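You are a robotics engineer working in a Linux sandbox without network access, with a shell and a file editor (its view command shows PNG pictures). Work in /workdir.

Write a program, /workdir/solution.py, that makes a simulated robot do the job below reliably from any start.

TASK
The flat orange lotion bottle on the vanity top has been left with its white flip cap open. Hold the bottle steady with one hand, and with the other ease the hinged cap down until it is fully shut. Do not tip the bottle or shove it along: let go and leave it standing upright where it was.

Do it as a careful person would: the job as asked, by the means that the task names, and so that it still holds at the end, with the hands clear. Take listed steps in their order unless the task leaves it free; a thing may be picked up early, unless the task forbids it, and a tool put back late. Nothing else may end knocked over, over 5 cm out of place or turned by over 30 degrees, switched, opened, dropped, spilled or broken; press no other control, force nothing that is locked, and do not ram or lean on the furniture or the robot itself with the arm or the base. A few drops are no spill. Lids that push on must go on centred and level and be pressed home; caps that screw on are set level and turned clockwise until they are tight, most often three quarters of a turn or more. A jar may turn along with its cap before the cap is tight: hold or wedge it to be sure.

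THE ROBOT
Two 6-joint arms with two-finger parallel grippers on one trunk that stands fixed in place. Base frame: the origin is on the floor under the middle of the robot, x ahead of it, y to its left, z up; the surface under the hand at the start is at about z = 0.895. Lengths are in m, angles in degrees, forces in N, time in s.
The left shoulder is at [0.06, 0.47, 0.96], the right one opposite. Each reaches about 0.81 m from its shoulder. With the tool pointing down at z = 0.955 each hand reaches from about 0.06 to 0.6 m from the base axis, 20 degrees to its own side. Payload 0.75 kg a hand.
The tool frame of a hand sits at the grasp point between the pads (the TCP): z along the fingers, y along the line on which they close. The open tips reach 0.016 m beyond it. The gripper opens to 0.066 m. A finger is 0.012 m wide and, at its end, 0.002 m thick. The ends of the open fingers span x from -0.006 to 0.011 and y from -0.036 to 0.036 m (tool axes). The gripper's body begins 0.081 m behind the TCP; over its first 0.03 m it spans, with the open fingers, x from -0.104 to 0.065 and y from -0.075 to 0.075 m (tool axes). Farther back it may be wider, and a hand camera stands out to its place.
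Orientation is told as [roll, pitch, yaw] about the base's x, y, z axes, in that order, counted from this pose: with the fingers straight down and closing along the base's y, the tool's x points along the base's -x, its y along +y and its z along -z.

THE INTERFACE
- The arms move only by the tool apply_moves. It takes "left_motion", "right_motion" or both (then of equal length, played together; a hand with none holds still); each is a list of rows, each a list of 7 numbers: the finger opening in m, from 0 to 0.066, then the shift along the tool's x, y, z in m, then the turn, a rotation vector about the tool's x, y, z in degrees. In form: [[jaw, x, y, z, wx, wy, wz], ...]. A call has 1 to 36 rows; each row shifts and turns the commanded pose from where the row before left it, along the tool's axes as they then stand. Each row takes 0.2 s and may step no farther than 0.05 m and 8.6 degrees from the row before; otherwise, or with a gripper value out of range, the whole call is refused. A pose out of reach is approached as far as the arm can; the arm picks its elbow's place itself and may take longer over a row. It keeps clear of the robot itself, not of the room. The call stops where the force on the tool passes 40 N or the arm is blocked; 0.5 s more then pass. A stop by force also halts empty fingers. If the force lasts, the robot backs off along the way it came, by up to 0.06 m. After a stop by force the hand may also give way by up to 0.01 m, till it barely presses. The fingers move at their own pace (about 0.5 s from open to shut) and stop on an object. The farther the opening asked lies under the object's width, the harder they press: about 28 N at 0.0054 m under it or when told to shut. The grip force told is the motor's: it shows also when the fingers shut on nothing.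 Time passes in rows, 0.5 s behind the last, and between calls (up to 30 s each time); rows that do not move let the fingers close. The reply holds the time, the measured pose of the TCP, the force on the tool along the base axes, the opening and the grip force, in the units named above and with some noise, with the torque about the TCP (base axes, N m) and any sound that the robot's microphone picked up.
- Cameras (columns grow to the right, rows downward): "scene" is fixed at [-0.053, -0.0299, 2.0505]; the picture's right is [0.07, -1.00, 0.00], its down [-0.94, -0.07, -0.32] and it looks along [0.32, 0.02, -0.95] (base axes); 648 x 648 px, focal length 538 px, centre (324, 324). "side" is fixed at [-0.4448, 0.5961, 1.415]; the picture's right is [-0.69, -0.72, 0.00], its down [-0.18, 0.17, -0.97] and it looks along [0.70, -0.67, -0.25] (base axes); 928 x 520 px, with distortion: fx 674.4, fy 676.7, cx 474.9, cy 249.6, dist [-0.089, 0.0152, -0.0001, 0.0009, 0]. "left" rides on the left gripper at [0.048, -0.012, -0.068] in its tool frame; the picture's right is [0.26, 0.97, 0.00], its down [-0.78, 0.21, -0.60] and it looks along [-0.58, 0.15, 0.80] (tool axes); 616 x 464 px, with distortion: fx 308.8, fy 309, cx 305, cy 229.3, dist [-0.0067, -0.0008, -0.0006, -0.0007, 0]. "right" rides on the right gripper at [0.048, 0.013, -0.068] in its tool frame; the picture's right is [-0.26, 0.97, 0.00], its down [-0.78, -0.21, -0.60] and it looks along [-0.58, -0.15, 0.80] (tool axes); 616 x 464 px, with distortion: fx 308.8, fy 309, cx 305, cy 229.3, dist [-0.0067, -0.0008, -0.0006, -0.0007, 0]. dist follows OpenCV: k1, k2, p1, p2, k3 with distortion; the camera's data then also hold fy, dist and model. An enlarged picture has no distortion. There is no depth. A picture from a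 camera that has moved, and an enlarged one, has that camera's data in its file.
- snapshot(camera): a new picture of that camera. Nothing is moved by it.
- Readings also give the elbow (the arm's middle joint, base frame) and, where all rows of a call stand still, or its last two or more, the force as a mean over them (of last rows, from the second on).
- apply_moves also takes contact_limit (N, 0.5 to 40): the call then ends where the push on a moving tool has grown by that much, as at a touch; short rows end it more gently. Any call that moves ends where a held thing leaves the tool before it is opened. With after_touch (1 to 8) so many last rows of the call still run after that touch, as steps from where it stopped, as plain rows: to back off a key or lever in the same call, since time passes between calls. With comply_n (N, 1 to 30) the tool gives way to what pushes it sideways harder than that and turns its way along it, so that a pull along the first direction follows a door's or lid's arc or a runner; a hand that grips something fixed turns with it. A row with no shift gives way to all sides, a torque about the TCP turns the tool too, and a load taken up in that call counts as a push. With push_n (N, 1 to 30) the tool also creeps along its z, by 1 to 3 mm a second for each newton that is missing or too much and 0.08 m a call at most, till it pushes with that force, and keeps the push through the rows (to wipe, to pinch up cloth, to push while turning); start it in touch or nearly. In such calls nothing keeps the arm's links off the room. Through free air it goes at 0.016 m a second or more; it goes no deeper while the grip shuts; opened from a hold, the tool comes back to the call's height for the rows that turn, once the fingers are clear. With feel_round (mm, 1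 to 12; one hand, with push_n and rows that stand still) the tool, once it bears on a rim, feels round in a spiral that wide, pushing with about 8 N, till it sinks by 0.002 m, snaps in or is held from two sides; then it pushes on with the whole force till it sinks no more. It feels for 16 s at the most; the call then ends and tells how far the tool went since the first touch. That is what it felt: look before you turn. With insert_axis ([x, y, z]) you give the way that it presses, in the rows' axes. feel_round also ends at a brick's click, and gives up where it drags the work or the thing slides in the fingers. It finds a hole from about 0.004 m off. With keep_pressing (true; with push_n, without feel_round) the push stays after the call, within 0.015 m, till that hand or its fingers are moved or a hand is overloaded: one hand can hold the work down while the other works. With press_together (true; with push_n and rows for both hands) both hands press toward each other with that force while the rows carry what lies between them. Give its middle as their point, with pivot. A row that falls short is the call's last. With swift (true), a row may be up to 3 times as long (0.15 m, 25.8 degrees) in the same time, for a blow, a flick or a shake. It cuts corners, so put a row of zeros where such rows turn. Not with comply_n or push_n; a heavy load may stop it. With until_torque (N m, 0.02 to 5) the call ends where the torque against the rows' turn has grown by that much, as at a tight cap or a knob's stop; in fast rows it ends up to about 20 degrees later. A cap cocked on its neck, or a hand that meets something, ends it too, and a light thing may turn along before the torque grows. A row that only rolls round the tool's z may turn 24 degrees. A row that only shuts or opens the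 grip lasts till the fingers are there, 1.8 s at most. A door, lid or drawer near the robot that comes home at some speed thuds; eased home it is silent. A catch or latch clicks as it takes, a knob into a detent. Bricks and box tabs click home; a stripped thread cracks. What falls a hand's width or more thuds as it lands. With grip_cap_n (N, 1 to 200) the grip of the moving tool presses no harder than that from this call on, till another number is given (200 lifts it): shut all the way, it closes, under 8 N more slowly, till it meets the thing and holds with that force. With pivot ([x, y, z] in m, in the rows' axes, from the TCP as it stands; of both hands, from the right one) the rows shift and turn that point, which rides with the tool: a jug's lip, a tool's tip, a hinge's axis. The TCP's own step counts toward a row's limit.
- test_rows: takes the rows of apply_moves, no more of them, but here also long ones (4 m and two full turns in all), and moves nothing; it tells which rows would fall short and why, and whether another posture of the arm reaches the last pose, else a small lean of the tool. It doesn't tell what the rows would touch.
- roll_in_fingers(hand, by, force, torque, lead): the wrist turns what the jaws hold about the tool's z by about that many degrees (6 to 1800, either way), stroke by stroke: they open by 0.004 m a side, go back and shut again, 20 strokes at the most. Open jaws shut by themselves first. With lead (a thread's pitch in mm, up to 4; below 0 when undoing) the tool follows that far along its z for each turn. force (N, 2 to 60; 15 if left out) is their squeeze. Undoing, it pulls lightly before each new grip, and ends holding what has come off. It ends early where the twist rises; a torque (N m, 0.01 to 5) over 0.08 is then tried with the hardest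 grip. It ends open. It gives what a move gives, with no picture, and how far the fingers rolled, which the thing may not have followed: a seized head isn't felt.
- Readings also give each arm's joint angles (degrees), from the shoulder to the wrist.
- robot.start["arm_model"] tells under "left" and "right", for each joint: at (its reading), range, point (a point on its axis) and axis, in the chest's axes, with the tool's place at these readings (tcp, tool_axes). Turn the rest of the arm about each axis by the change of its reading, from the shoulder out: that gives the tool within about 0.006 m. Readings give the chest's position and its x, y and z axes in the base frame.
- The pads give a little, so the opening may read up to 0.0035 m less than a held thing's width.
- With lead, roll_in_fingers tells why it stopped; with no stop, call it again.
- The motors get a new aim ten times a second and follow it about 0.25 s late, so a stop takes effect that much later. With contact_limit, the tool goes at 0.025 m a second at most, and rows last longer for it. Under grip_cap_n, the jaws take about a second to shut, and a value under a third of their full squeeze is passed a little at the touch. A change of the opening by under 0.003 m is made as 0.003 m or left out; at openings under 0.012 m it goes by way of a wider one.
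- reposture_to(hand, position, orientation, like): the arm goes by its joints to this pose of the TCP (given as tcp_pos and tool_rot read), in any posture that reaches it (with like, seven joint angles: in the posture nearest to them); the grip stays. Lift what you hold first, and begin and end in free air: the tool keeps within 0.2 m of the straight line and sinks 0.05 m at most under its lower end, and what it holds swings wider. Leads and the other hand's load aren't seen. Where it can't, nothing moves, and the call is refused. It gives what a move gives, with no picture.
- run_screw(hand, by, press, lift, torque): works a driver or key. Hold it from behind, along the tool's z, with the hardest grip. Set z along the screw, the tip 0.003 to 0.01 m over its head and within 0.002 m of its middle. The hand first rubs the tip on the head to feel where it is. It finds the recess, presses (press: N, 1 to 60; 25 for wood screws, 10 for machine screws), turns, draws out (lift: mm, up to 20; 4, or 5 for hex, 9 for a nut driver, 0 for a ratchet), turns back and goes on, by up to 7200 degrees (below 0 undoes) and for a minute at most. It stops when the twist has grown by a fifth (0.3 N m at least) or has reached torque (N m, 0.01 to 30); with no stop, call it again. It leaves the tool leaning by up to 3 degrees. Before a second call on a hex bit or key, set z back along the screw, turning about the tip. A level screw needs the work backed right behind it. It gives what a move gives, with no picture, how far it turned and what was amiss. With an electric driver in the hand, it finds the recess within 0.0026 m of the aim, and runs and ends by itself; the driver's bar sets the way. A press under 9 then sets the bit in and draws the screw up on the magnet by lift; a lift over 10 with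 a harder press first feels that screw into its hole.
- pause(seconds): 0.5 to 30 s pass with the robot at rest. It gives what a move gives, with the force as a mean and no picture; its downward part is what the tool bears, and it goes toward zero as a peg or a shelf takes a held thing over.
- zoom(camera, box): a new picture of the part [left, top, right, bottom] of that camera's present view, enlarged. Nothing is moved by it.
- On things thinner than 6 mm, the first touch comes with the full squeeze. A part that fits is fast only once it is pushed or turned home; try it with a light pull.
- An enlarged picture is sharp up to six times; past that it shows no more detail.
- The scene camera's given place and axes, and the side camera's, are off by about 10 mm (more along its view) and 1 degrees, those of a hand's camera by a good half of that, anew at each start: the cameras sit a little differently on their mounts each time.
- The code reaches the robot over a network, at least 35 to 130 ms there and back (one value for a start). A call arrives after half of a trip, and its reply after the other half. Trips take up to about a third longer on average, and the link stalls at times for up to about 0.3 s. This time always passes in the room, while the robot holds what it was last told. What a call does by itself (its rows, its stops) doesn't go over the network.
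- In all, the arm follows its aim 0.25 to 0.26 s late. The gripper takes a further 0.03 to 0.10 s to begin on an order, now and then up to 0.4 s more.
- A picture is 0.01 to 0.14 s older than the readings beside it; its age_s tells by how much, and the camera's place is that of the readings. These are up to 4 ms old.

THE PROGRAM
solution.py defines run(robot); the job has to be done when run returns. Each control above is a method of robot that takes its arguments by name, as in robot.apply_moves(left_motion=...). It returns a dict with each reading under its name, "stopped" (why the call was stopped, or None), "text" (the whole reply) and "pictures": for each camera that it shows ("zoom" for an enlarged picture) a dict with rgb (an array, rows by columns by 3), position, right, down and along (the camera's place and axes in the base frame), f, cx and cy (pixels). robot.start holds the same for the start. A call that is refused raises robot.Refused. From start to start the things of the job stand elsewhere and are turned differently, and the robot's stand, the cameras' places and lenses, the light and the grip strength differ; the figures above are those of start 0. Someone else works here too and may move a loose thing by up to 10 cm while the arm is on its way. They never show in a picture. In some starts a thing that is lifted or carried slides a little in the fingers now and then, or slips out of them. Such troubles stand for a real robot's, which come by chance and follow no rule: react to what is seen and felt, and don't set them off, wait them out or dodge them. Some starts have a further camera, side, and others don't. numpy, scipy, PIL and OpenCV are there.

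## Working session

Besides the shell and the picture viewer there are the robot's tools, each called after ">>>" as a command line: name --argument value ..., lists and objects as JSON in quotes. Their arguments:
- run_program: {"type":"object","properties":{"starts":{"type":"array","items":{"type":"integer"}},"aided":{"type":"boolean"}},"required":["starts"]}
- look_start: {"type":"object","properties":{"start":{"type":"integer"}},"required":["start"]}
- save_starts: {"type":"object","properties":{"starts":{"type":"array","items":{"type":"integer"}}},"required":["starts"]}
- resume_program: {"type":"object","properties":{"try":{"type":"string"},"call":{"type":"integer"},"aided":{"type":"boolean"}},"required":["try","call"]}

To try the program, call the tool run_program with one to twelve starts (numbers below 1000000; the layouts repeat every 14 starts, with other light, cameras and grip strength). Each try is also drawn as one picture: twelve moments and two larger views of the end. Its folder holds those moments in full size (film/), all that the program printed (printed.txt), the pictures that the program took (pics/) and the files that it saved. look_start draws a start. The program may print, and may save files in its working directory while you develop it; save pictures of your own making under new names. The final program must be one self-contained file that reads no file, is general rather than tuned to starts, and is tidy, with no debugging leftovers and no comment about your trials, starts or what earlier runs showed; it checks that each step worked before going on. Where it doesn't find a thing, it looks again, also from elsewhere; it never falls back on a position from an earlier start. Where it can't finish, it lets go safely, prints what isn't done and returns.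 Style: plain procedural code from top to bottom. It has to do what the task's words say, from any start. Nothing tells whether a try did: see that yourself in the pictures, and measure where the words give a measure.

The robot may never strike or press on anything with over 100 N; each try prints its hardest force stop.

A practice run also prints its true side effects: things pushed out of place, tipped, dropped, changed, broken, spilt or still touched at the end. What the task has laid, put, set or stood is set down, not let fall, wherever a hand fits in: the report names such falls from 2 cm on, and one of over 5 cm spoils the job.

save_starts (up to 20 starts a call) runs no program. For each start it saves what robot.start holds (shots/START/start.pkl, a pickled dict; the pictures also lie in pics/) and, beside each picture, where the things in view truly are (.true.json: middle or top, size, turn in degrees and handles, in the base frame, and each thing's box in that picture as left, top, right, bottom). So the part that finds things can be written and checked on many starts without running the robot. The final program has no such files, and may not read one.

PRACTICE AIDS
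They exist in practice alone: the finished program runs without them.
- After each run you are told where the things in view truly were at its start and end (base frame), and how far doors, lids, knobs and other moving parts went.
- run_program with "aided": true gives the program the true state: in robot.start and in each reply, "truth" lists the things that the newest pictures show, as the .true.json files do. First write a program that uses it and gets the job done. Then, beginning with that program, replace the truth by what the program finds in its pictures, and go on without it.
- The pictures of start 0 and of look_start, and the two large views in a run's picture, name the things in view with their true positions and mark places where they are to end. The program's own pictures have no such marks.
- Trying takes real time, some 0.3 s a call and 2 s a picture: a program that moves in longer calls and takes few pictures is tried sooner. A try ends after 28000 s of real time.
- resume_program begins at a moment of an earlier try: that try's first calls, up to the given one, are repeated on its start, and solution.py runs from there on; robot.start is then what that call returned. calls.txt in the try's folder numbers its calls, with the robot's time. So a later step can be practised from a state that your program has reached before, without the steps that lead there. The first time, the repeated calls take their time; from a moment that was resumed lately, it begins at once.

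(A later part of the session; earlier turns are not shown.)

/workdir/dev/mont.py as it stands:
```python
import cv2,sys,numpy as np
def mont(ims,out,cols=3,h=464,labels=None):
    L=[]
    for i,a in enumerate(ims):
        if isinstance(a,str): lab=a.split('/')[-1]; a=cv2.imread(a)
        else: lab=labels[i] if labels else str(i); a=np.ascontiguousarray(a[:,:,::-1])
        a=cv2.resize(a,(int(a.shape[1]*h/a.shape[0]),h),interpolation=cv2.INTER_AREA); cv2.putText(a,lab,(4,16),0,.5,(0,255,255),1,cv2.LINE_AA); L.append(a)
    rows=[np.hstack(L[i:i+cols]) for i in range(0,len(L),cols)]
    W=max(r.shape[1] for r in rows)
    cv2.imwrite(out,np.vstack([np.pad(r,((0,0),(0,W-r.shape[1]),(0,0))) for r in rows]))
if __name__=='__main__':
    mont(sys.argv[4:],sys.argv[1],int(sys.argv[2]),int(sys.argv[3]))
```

>>> run_program --starts '[1400,1401,1402,1403,1404,1405,1406,1407,1408,1409,1410,1411]' --aided false

```text
start 1400: the program ran to its end; ended at 66 s after 69 calls; force stops 0; side effects: none; picture: runs/014_start1400/film.png
truly, at the start (base frame, m): after sun lotion middle [0.325, 0.055, 0.986], turned -105.0 degrees; after sun lotion cap middle [0.335, 0.052, 1.095], turned to 60.0 degrees (shut 0.0, open 125.0); hand soap pump middle [0.656, 0.35, 1.074], slid to -0.0 (shut 0.0, open 0.014); distilled water bottle cap middle [0.36, -0.85, 1.058], turned -90.0 degrees; mint mouthwash bottle cap middle [0.46, -0.835, 1.048], turned -80.0 degrees; hand soap middle [0.662, 0.355, 0.971], turned -50.0 degrees; distilled water bottle middle [0.36, -0.85, 0.979], turned -90.0 degrees; mint mouthwash bottle middle [0.46, -0.835, 0.974], turned -80.0 degrees
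truly, at the end (base frame, m): after sun lotion middle [0.326, 0.056, 0.986], turned -105.0 degrees; after sun lotion cap middle [0.325, 0.057, 1.081], turned to -0.0 degrees (shut 0.0, open 125.0); jar candle middle [0.56, 0.148, 0.932], turned 0.0 degrees; rose hand wash pump middle [0.684, -0.079, 1.074], slid to -0.0 (shut 0.0, open 0.014); top vanity drawer middle [0.493, 0.091, 0.765], slid to 0.0 (shut 0.0, open 0.39); rose hand wash middle [0.69, -0.075, 0.971], turned -60.0 degrees; hand soap pump middle [0.656, 0.35, 1.074], slid to -0.0 (shut 0.0, open 0.014)
truly, parts that move: after sun lotion cap turns from 0 (shut) to 125 (open) degrees: 60 at the start, -0 to 60 on the way, -0 at the end; hand soap pump slides from 0 (shut) to 14 (open) mm: -0 at the start, -0 to -0 on the way, -0 at the end; rose hand wash pump slides from 0 (shut) to 14 (open) mm: -0 at the start, -0 to -0 on the way, -0 at the end; top vanity drawer slides from 0 (shut) to 390 (open) mm: 0 at the start, 0 to 0 on the way, 0 at the end
Done: the cap is shut and the bottle stands where it was.

start 1401: the program ran to its end; ended at 67 s after 65 calls; force stops 0; side effects: none; picture: runs/014_start1401/film.png
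truly, at the start (base frame, m): after sun lotion middle [0.401, -0.03, 0.986], turned -110.0 degrees; after sun lotion cap middle [0.411, -0.034, 1.095], turned to 60.0 degrees (shut 0.0, open 125.0); hand soap pump middle [0.606, 0.3, 1.074], slid to -0.0 (shut 0.0, open 0.014); hand soap middle [0.612, 0.305, 0.971], turned -50.0 degrees; distilled water bottle cap middle [0.31, -0.9, 1.058], turned -90.0 degrees; mint mouthwash bottle cap middle [0.41, -0.885, 1.048], turned -80.0 degrees
truly, at the end (base frame, m): after sun lotion middle [0.402, -0.029, 0.986], turned -111.0 degrees; after sun lotion cap middle [0.401, -0.028, 1.081], turned to -0.0 degrees (shut 0.0, open 125.0); jar candle middle [0.51, 0.098, 0.932], turned 0.0 degrees; rose hand wash pump middle [0.634, -0.129, 1.074], slid to -0.0 (shut 0.0, open 0.014); rose hand wash middle [0.64, -0.125, 0.971], turned -60.0 degrees; hand soap pump middle [0.606, 0.3, 1.074], slid to -0.0 (shut 0.0, open 0.014); deodorant cap middle [0.74, -0.145, 1.065], turned -55.0 degrees; top vanity drawer middle [0.443, 0.041, 0.765], slid to 0.0 (shut 0.0, open 0.39); hand soap middle [0.612, 0.305, 0.971], turned -50.0 degrees; purple emery board middle [0.729, -0.089, 0.975], turned -79.0 degrees; deodorant spray middle [0.74, -0.145, 0.986], turned -55.0 degrees; powder brush middle [0.721, -0.001, 0.984], turned -111.0 degrees; blue emery board middle [0.728, -0.071, 0.975], turned -101.0 degrees; glass tumbler middle [0.738, -0.08, 0.95], turned 0.0 degrees; right sink hot tap middle [0.728, -0.317, 0.926], turned to 0.0 degrees (shut 0.0, open 80.0); brush cup middle [0.736, -0.008, 0.945], turned 0.0 degrees
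truly, parts that move: after sun lotion cap turns from 0 (shut) to 125 (open) degrees: 60 at the start, -0 to 60 on the way, -0 at the end; hand soap pump slides from 0 (shut) to 14 (open) mm: -0 at the start, -0 to -0 on the way, -0 at the end; rose hand wash pump slides from 0 (shut) to 14 (open) mm: -0 at the start, -0 to -0 on the way, -0 at the end; top vanity drawer slides from 0 (shut) to 390 (open) mm: 0 at the start, 0 to 0 on the way, 0 at the end; right sink hot tap turns from 0 (shut) to 80 (open) degrees: 0 at the start, 0 to 0 on the way, 0 at the end
Done: the cap is shut and the bottle stands where it was.

start 1402: the program ran to its end; ended at 70 s after 68 calls; force stops 0; side effects: none; picture: runs/014_start1402/film.png
truly, at the start (base frame, m): after sun lotion middle [0.452, 0.028, 0.986], turned -70.0 degrees; after sun lotion cap middle [0.462, 0.032, 1.095], turned to 60.0 degrees (shut 0.0, open 125.0); hand soap pump middle [0.656, 0.3, 1.074], slid to -0.0 (shut 0.0, open 0.014); hand soap middle [0.662, 0.305, 0.971], turned -50.0 degrees
truly, at the end (base frame, m): after sun lotion middle [0.453, 0.027, 0.986], turned -70.0 degrees; after sun lotion cap middle [0.452, 0.027, 1.081], turned to -0.0 degrees (shut 0.0, open 125.0); jar candle middle [0.56, 0.098, 0.932], turned 0.0 degrees; hand soap pump middle [0.656, 0.3, 1.074], slid to -0.0 (shut 0.0, open 0.014); hand soap middle [0.662, 0.305, 0.971], turned -50.0 degrees; rose hand wash pump middle [0.684, -0.129, 1.074], slid to -0.0 (shut 0.0, open 0.014); top vanity drawer middle [0.493, 0.041, 0.765], slid to 0.0 (shut 0.0, open 0.39); rose hand wash middle [0.69, -0.125, 0.971], turned -60.0 degrees; teal toothbrush middle [0.751, 0.302, 0.992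], turned -79.0 degrees; powder brush middle [0.771, -0.001, 0.984], turned -111.0 degrees; blue toothbrush middle [0.754, 0.317, 0.989], turned -100.0 degrees; toothbrush cup middle [0.775, 0.31, 0.95], turned 0.0 degrees; deodorant cap middle [0.79, -0.145, 1.065], turned -55.0 degrees; purple emery board middle [0.779, -0.089, 0.975], turned -79.0 degrees; blue emery board middle [0.778, -0.071, 0.975], turned -101.0 degrees; brush cup middle [0.786, -0.008, 0.945], turned 0.0 degrees
truly, parts that move: after sun lotion cap turns from 0 (shut) to 125 (open) degrees: 60 at the start, -0 to 60 on the way, -0 at the end; hand soap pump slides from 0 (shut) to 14 (open) mm: -0 at the start, -0 to -0 on the way, -0 at the end; top vanity drawer slides from 0 (shut) to 390 (open) mm: 0 at the start, 0 to 0 on the way, 0 at the end; rose hand wash pump slides from 0 (shut) to 14 (open) mm: -0 at the start, -0 to -0 on the way, -0 at the end
Done: the cap is shut and the bottle stands where it was.

start 1403: the program ran to its end; ended at 64 s after 64 calls; force stops 0; side effects: none; picture: runs/014_start1403/film.png
truly, at the start (base frame, m): after sun lotion middle [0.45, -0.082, 0.986], turned -76.0 degrees; after sun lotion cap middle [0.46, -0.079, 1.095], turned to 60.0 degrees (shut 0.0, open 125.0); hand soap pump middle [0.656, 0.3, 1.074], slid to -0.0 (shut 0.0, open 0.014); rose hand wash pump middle [0.684, -0.129, 1.074], slid to -0.0 (shut 0.0, open 0.014); hand soap middle [0.662, 0.305, 0.971], turned -50.0 degrees
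truly, at the end (base frame, m): after sun lotion middle [0.45, -0.083, 0.986], turned -76.0 degrees; after sun lotion cap middle [0.449, -0.083, 1.081], turned to -0.0 degrees (shut 0.0, open 125.0); jar candle middle [0.56, 0.098, 0.932], turned 0.0 degrees; top vanity drawer middle [0.493, 0.041, 0.765], slid to 0.0 (shut 0.0, open 0.39); hand soap pump middle [0.656, 0.3, 1.074], slid to -0.0 (shut 0.0, open 0.014); rose hand wash pump middle [0.684, -0.129, 1.074], slid to -0.0 (shut 0.0, open 0.014); powder brush middle [0.771, -0.001, 0.984], turned -111.0 degrees; rose hand wash middle [0.69, -0.125, 0.971], turned -60.0 degrees; hand soap middle [0.662, 0.305, 0.971], turned -50.0 degrees; brush cup middle [0.786, -0.008, 0.945], turned 0.0 degrees; blue emery board middle [0.778, -0.071, 0.975], turned -101.0 degrees; purple emery board middle [0.779, -0.089, 0.975], turned -79.0 degrees; teal toothbrush middle [0.751, 0.302, 0.992], turned -79.0 degrees; glass tumbler middle [0.788, -0.08, 0.95], turned 0.0 degrees; blue toothbrush middle [0.754, 0.317, 0.989], turned -100.0 degrees; deodorant cap middle [0.79, -0.145, 1.065], turned -55.0 degrees
truly, parts that move: after sun lotion cap turns from 0 (shut) to 125 (open) degrees: 60 at the start, -0 to 60 on the way, -0 at the end; hand soap pump slides from 0 (shut) to 14 (open) mm: -0 at the start, -0 to -0 on the way, -0 at the end; rose hand wash pump slides from 0 (shut) to 14 (open) mm: -0 at the start, -0 to -0 on the way, -0 at the end; top vanity drawer slides from 0 (shut) to 390 (open) mm: 0 at the start, 0 to 0 on the way, 0 at the end; right sink hot tap turns from 0 (shut) to 80 (open) degrees: 0 at the start, 0 to 0 on the way, 0 at the end
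Done: the cap is shut and the bottle stands where it was.

start 1404: the program ran to its end; ended at 62 s after 58 calls; force stops 0; side effects: none; picture: runs/014_start1404/film.png
truly, at the start (base frame, m): after sun lotion middle [0.399, 0.012, 0.986], turned 168.0 degrees; after sun lotion cap middle [0.397, 0.002, 1.095], turned to 60.0 degrees (shut 0.0, open 125.0); hand soap pump middle [0.606, 0.3, 1.074], slid to -0.0 (shut 0.0, open 0.014); hand soap middle [0.612, 0.305, 0.971], turned -50.0 degrees; distilled water bottle cap middle [0.31, -0.9, 1.058], turned -90.0 degrees; mint mouthwash bottle cap middle [0.41, -0.885, 1.048], turned -80.0 degrees
truly, at the end (base frame, m): after sun lotion middle [0.4, 0.011, 0.986], turned 168.0 degrees; after sun lotion cap middle [0.4, 0.012, 1.081], turned to -0.0 degrees (shut 0.0, open 125.0); rose hand wash pump middle [0.634, -0.129, 1.074], slid to -0.0 (shut 0.0, open 0.014); jar candle middle [0.51, 0.098, 0.932], turned 0.0 degrees; rose hand wash middle [0.64, -0.125, 0.971], turned -60.0 degrees; deodorant cap middle [0.74, -0.145, 1.065], turned -55.0 degrees; powder brush middle [0.721, -0.001, 0.984], turned -111.0 degrees; purple emery board middle [0.729, -0.089, 0.975], turned -79.0 degrees; blue emery board middle [0.728, -0.071, 0.975], turned -101.0 degrees; deodorant spray middle [0.74, -0.145, 0.986], turned -55.0 degrees; glass tumbler middle [0.738, -0.08, 0.95], turned 0.0 degrees; brush cup middle [0.736, -0.008, 0.945], turned 0.0 degrees; hand soap pump middle [0.606, 0.3, 1.074], slid to -0.0 (shut 0.0, open 0.014)
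truly, parts that move: after sun lotion cap turns from 0 (shut) to 125 (open) degrees: 60 at the start, -0 to 60 on the way, -0 at the end; hand soap pump slides from 0 (shut) to 14 (open) mm: -0 at the start, -0 to -0 on the way, -0 at the end; rose hand wash pump slides from 0 (shut) to 14 (open) mm: -0 at the start, -0 to -0 on the way, -0 at the end
Done: the cap is shut and the bottle stands where it was.

start 1405: the program ran to its end; ended at 71 s after 71 calls; force stops 0; side effects: none; picture: runs/014_start1405/film.png
truly, at the start (base frame, m): after sun lotion middle [0.56, 0.01, 0.986], turned -68.0 degrees; after sun lotion cap middle [0.57, 0.014, 1.095], turned to 60.0 degrees (shut 0.0, open 125.0); distilled water bottle cap middle [0.56, -0.8, 1.058], turned -90.0 degrees
truly, at the end (base frame, m): after sun lotion middle [0.56, 0.01, 0.986], turned -68.0 degrees; after sun lotion cap middle [0.559, 0.009, 1.081], turned to -0.0 degrees (shut 0.0, open 125.0); jar candle middle [0.76, 0.198, 0.932], turned 0.0 degrees; top vanity drawer middle [0.693, 0.141, 0.765], slid to 0.0 (shut 0.0, open 0.39); rose hand wash pump middle [0.884, -0.029, 1.074], slid to -0.0 (shut 0.0, open 0.014); hand soap pump middle [0.856, 0.4, 1.074], slid to -0.0 (shut 0.0, open 0.014); rose hand wash middle [0.89, -0.025, 0.971], turned -60.0 degrees
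truly, parts that move: after sun lotion cap turns from 0 (shut) to 125 (open) degrees: 60 at the start, -0 to 60 on the way, -0 at the end; hand soap pump slides from 0 (shut) to 14 (open) mm: -0 at the start, -0 to -0 on the way, -0 at the end; top vanity drawer slides from 0 (shut) to 390 (open) mm: 0 at the start, 0 to 0 on the way, 0 at the end; rose hand wash pump slides from 0 (shut) to 14 (open) mm: -0 at the start, -0 to -0 on the way, -0 at the end
Done: the cap is shut and the bottle stands where it was.

start 1406: the program ran to its end; ended at 74 s after 77 calls; force stops 0; side effects: none; picture: runs/014_start1406/film.png
truly, at the start (base frame, m): after sun lotion middle [0.388, 0.011, 0.986], turned -81.0 degrees; after sun lotion cap middle [0.399, 0.013, 1.095], turned to 60.0 degrees (shut 0.0, open 125.0); hand soap pump middle [0.706, 0.3, 1.074], slid to -0.0 (shut 0.0, open 0.014)
truly, at the end (base frame, m): after sun lotion middle [0.388, 0.01, 0.986], turned -82.0 degrees; after sun lotion cap middle [0.387, 0.01, 1.081], turned to -0.0 degrees (shut 0.0, open 125.0); jar candle middle [0.61, 0.098, 0.932], turned 0.0 degrees; top vanity drawer middle [0.543, 0.041, 0.765], slid to 0.0 (shut 0.0, open 0.39); hand soap pump middle [0.706, 0.3, 1.074], slid to -0.0 (shut 0.0, open 0.014); hand soap middle [0.712, 0.305, 0.971], turned -50.0 degrees; rose hand wash pump middle [0.734, -0.129, 1.074], slid to -0.0 (shut 0.0, open 0.014)
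truly, parts that move: after sun lotion cap turns from 0 (shut) to 125 (open) degrees: 60 at the start, -0 to 60 on the way, -0 at the end; hand soap pump slides from 0 (shut) to 14 (open) mm: -0 at the start, -0 to -0 on the way, -0 at the end; top vanity drawer slides from 0 (shut) to 390 (open) mm: 0 at the start, 0 to 0 on the way, 0 at the end; rose hand wash pump slides from 0 (shut) to 14 (open) mm: -0 at the start, -0 to -0 on the way, -0 at the end
Done: the cap is shut and the bottle stands where it was.

start 1407: the program ran to its end; ended at 64 s after 61 calls; force stops 0; side effects: none; picture: runs/014_start1407/film.png
truly, at the start (base frame, m): after sun lotion middle [0.333, -0.05, 0.986], turned 74.0 degrees; after sun lotion cap middle [0.323, -0.047, 1.095], turned to 60.0 degrees (shut 0.0, open 125.0); hand soap pump middle [0.656, 0.3, 1.074], slid to -0.0 (shut 0.0, open 0.014); hand soap middle [0.662, 0.305, 0.971], turned -50.0 degrees
truly, at the end (base frame, m): after sun lotion middle [0.333, -0.049, 0.986], turned 74.0 degrees; after sun lotion cap middle [0.334, -0.05, 1.082], turned to -0.0 degrees (shut 0.0, open 125.0); jar candle middle [0.56, 0.098, 0.932], turned 0.0 degrees; rose hand wash pump middle [0.684, -0.129, 1.074], slid to -0.0 (shut 0.0, open 0.014); rose hand wash middle [0.69, -0.125, 0.971], turned -60.0 degrees; top vanity drawer middle [0.493, 0.041, 0.765], slid to 0.0 (shut 0.0, open 0.39); hand soap pump middle [0.656, 0.3, 1.074], slid to -0.0 (shut 0.0, open 0.014)
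truly, parts that move: after sun lotion cap turns from 0 (shut) to 125 (open) degrees: 60 at the start, -0 to 60 on the way, -0 at the end; hand soap pump slides from 0 (shut) to 14 (open) mm: -0 at the start, -0 to -0 on the way, -0 at the end; rose hand wash pump slides from 0 (shut) to 14 (open) mm: -0 at the start, -0 to -0 on the way, -0 at the end; top vanity drawer slides from 0 (shut) to 390 (open) mm: 0 at the start, 0 to 0 on the way, 0 at the end
Done: the cap is shut and the bottle stands where it was.

start 1408: the program ran to its end; ended at 73 s after 71 calls; force stops 0; side effects: none; picture: runs/014_start1408/film.png
truly, at the start (base frame, m): after sun lotion middle [0.543, -0.008, 0.986], turned -25.0 degrees; after sun lotion cap middle [0.548, 0.002, 1.095], turned to 60.0 degrees (shut 0.0, open 125.0); distilled water bottle cap middle [0.46, -0.8, 1.058], turned -90.0 degrees; distilled water bottle middle [0.46, -0.8, 0.979], turned -90.0 degrees
truly, at the end (base frame, m): after sun lotion middle [0.543, -0.008, 0.986], turned -25.0 degrees; after sun lotion cap middle [0.543, -0.009, 1.082], turned to -0.0 degrees (shut 0.0, open 125.0); jar candle middle [0.66, 0.198, 0.932], turned 0.0 degrees; top vanity drawer middle [0.593, 0.141, 0.765], slid to 0.0 (shut 0.0, open 0.39); rose hand wash pump middle [0.784, -0.029, 1.074], slid to -0.0 (shut 0.0, open 0.014); rose hand wash middle [0.79, -0.025, 0.971], turned -60.0 degrees
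truly, parts that move: after sun lotion cap turns from 0 (shut) to 125 (open) degrees: 60 at the start, -0 to 60 on the way, -0 at the end; top vanity drawer slides from 0 (shut) to 390 (open) mm: 0 at the start, 0 to 0 on the way, 0 at the end; rose hand wash pump slides from 0 (shut) to 14 (open) mm: -0 at the start, -0 to -0 on the way, -0 at the end; right sink hot tap turns from 0 (shut) to 80 (open) degrees: 0 at the start, 0 to 0 on the way, 0 at the end
Done: the cap is shut and the bottle stands where it was.

start 1409: the program ran to its end; ended at 58 s after 57 calls; force stops 0; side effects: none; picture: runs/014_start1409/film.png
truly, at the start (base frame, m): after sun lotion middle [0.416, -0.023, 0.986], turned 158.0 degrees; after sun lotion cap middle [0.412, -0.033, 1.095], turned to 60.0 degrees (shut 0.0, open 125.0); distilled water bottle cap middle [0.41, -0.85, 1.058], turned -90.0 degrees; hand soap pump middle [0.706, 0.35, 1.074], slid to -0.0 (shut 0.0, open 0.014); mint mouthwash bottle cap middle [0.51, -0.835, 1.048], turned -80.0 degrees; distilled water bottle middle [0.41, -0.85, 0.979], turned -90.0 degrees
truly, at the end (base frame, m): after sun lotion middle [0.417, -0.024, 0.986], turned 158.0 degrees; after sun lotion cap middle [0.417, -0.023, 1.081], turned to -0.0 degrees (shut 0.0, open 125.0); jar candle middle [0.61, 0.148, 0.932], turned 0.0 degrees; rose hand wash pump middle [0.734, -0.079, 1.074], slid to -0.0 (shut 0.0, open 0.014); top vanity drawer middle [0.543, 0.091, 0.765], slid to 0.0 (shut 0.0, open 0.39); rose hand wash middle [0.74, -0.075, 0.971], turned -60.0 degrees
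truly, parts that move: after sun lotion cap turns from 0 (shut) to 125 (open) degrees: 60 at the start, -0 to 60 on the way, -0 at the end; hand soap pump slides from 0 (shut) to 14 (open) mm: -0 at the start, -0 to -0 on the way, -0 at the end; top vanity drawer slides from 0 (shut) to 390 (open) mm: 0 at the start, 0 to 0 on the way, 0 at the end; rose hand wash pump slides from 0 (shut) to 14 (open) mm: -0 at the start, -0 to -0 on the way, -0 at the end
Done: the cap is shut and the bottle stands where it was.

start 1410: the program ran to its end; ended at 65 s after 63 calls; force stops 0; side effects: none; picture: runs/014_start1410/film.png
truly, at the start (base frame, m): after sun lotion middle [0.485, 0.017, 0.986], turned 151.0 degrees; after sun lotion cap middle [0.48, 0.008, 1.095], turned to 60.0 degrees (shut 0.0, open 125.0); distilled water bottle cap middle [0.51, -0.85, 1.058], turned -90.0 degrees
truly, at the end (base frame, m): after sun lotion middle [0.486, 0.016, 0.986], turned 151.0 degrees; after sun lotion cap middle [0.486, 0.017, 1.081], turned to -0.0 degrees (shut 0.0, open 125.0); jar candle middle [0.71, 0.148, 0.932], turned 0.0 degrees; top vanity drawer middle [0.643, 0.091, 0.765], slid to 0.0 (shut 0.0, open 0.39); rose hand wash pump middle [0.834, -0.079, 1.074], slid to -0.0 (shut 0.0, open 0.014); rose hand wash middle [0.84, -0.075, 0.971], turned -60.0 degrees
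truly, parts that move: after sun lotion cap turns from 0 (shut) to 125 (open) degrees: 60 at the start, -0 to 60 on the way, -0 at the end; top vanity drawer slides from 0 (shut) to 390 (open) mm: 0 at the start, 0 to 0 on the way, 0 at the end; rose hand wash pump slides from 0 (shut) to 14 (open) mm: -0 at the start, -0 to -0 on the way, -0 at the end
Done: the cap is shut and the bottle stands where it was.

start 1411: the program ran to its end; ended at 79 s after 77 calls; force stops 0; side effects: none; picture: runs/014_start1411/film.png
truly, at the start (base frame, m): after sun lotion middle [0.384, -0.055, 0.986], turned -172.0 degrees; after sun lotion cap middle [0.385, -0.066, 1.095], turned to 60.0 degrees (shut 0.0, open 125.0); hand soap pump middle [0.656, 0.35, 1.074], slid to -0.0 (shut 0.0, open 0.014); distilled water bottle cap middle [0.36, -0.85, 1.058], turned -90.0 degrees; mint mouthwash bottle cap middle [0.46, -0.835, 1.048], turned -80.0 degrees; hand soap middle [0.662, 0.355, 0.971], turned -50.0 degrees; distilled water bottle middle [0.36, -0.85, 0.979], turned -90.0 degrees; mint mouthwash bottle middle [0.46, -0.835, 0.974], turned -80.0 degrees
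truly, at the end (base frame, m): after sun lotion middle [0.385, -0.054, 0.986], turned -172.0 degrees; after sun lotion cap middle [0.385, -0.053, 1.082], turned to -0.0 degrees (shut 0.0, open 125.0); jar candle middle [0.56, 0.148, 0.932], turned 0.0 degrees; top vanity drawer middle [0.493, 0.091, 0.765], slid to 0.0 (shut 0.0, open 0.39); rose hand wash pump middle [0.684, -0.079, 1.074], slid to -0.0 (shut 0.0, open 0.014); rose hand wash middle [0.69, -0.075, 0.971], turned -60.0 degrees; hand soap pump middle [0.656, 0.35, 1.074], slid to -0.0 (shut 0.0, open 0.014); powder brush middle [0.771, 0.049, 0.984], turned -111.0 degrees; hand soap middle [0.662, 0.355, 0.971], turned -50.0 degrees
truly, parts that move: after sun lotion cap turns from 0 (shut) to 125 (open) degrees: 60 at the start, -0 to 60 on the way, -0 at the end; hand soap pump slides from 0 (shut) to 14 (open) mm: -0 at the start, -0 to -0 on the way, -0 at the end; top vanity drawer slides from 0 (shut) to 390 (open) mm: 0 at the start, 0 to 0 on the way, 0 at the end; rose hand wash pump slides from 0 (shut) to 14 (open) mm: -0 at the start, -0 to -0 on the way, -0 at the end
Done: the cap is shut and the bottle stands where it was.
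```

View /workdir/runs/014_start1410/film.png

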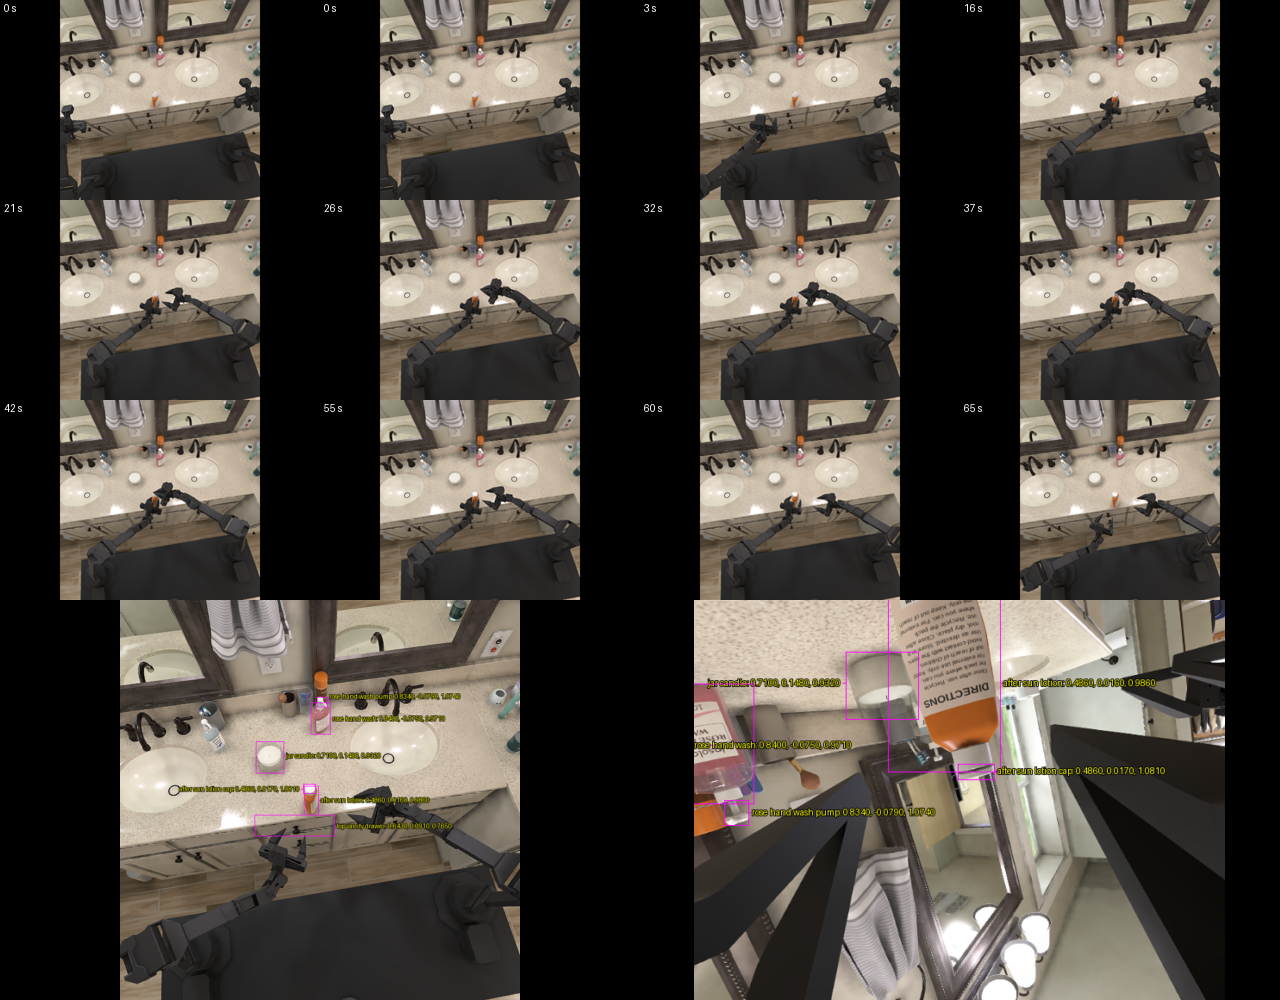

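```bash
cd /workdir && head -c 900 runs/014_start1410/calls.txt; echo; grep -il thud runs/014_*/calls.txt runs/014_*/printed.txt; cd dev; python3 - <<'EOF'
import glob
from mont import mont
ims=[]
for d in sorted(glob.glob('/workdir/runs/014_*')):
    ims.append(sorted(glob.glob(d+'/pics/*_zoom.png'))[-1])
mont(ims,'m.png',4,300)
EOF
```

```text
1 0.2 s snapshot
2 0.5 s zoom
3 3.1 s reposture_to
4 3.1 s snapshot
5 3.3 s zoom
6 5.7 s reposture_to
7 5.7 s snapshot
8 7.7 s apply_moves
9 7.8 s snapshot
10 9.4 s apply_moves
11 9.5 s snapshot
12 10.9 s apply_moves
13 10.9 s snapshot
14 12.3 s apply_moves
15 12.4 s snapshot
16 13.4 s apply_moves
17 15.6 s apply_moves
18 18.1 s reposture_to
19 18.2 s snapshot
20 20.4 s apply_moves
21 20.5 s snapshot
22 20.7 s zoom
23 23.1 s apply_moves
24 24.3 s apply_moves
25 25.7 s apply_moves
26 26.9 s apply_moves
27 27.9 s apply_moves
28 29.1 s apply_moves
29 29.8 s apply_moves
30 30.6 s apply_moves
31 31.6 s apply_moves
32 32.6 s apply_moves
33 33.5 s apply_moves
34 34.3 s apply_moves
35 35.3 s apply_moves
36 36.1 s apply_moves
37 37.0 s apply_moves
38 38.0 s apply_moves
39 38.7 s apply_moves
40 39.5 s apply_moves
41 40.3 s apply_moves
42 41.1 s apply_moves
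43 42.1 s apply_moves
44 43.0 s apply_mov
```

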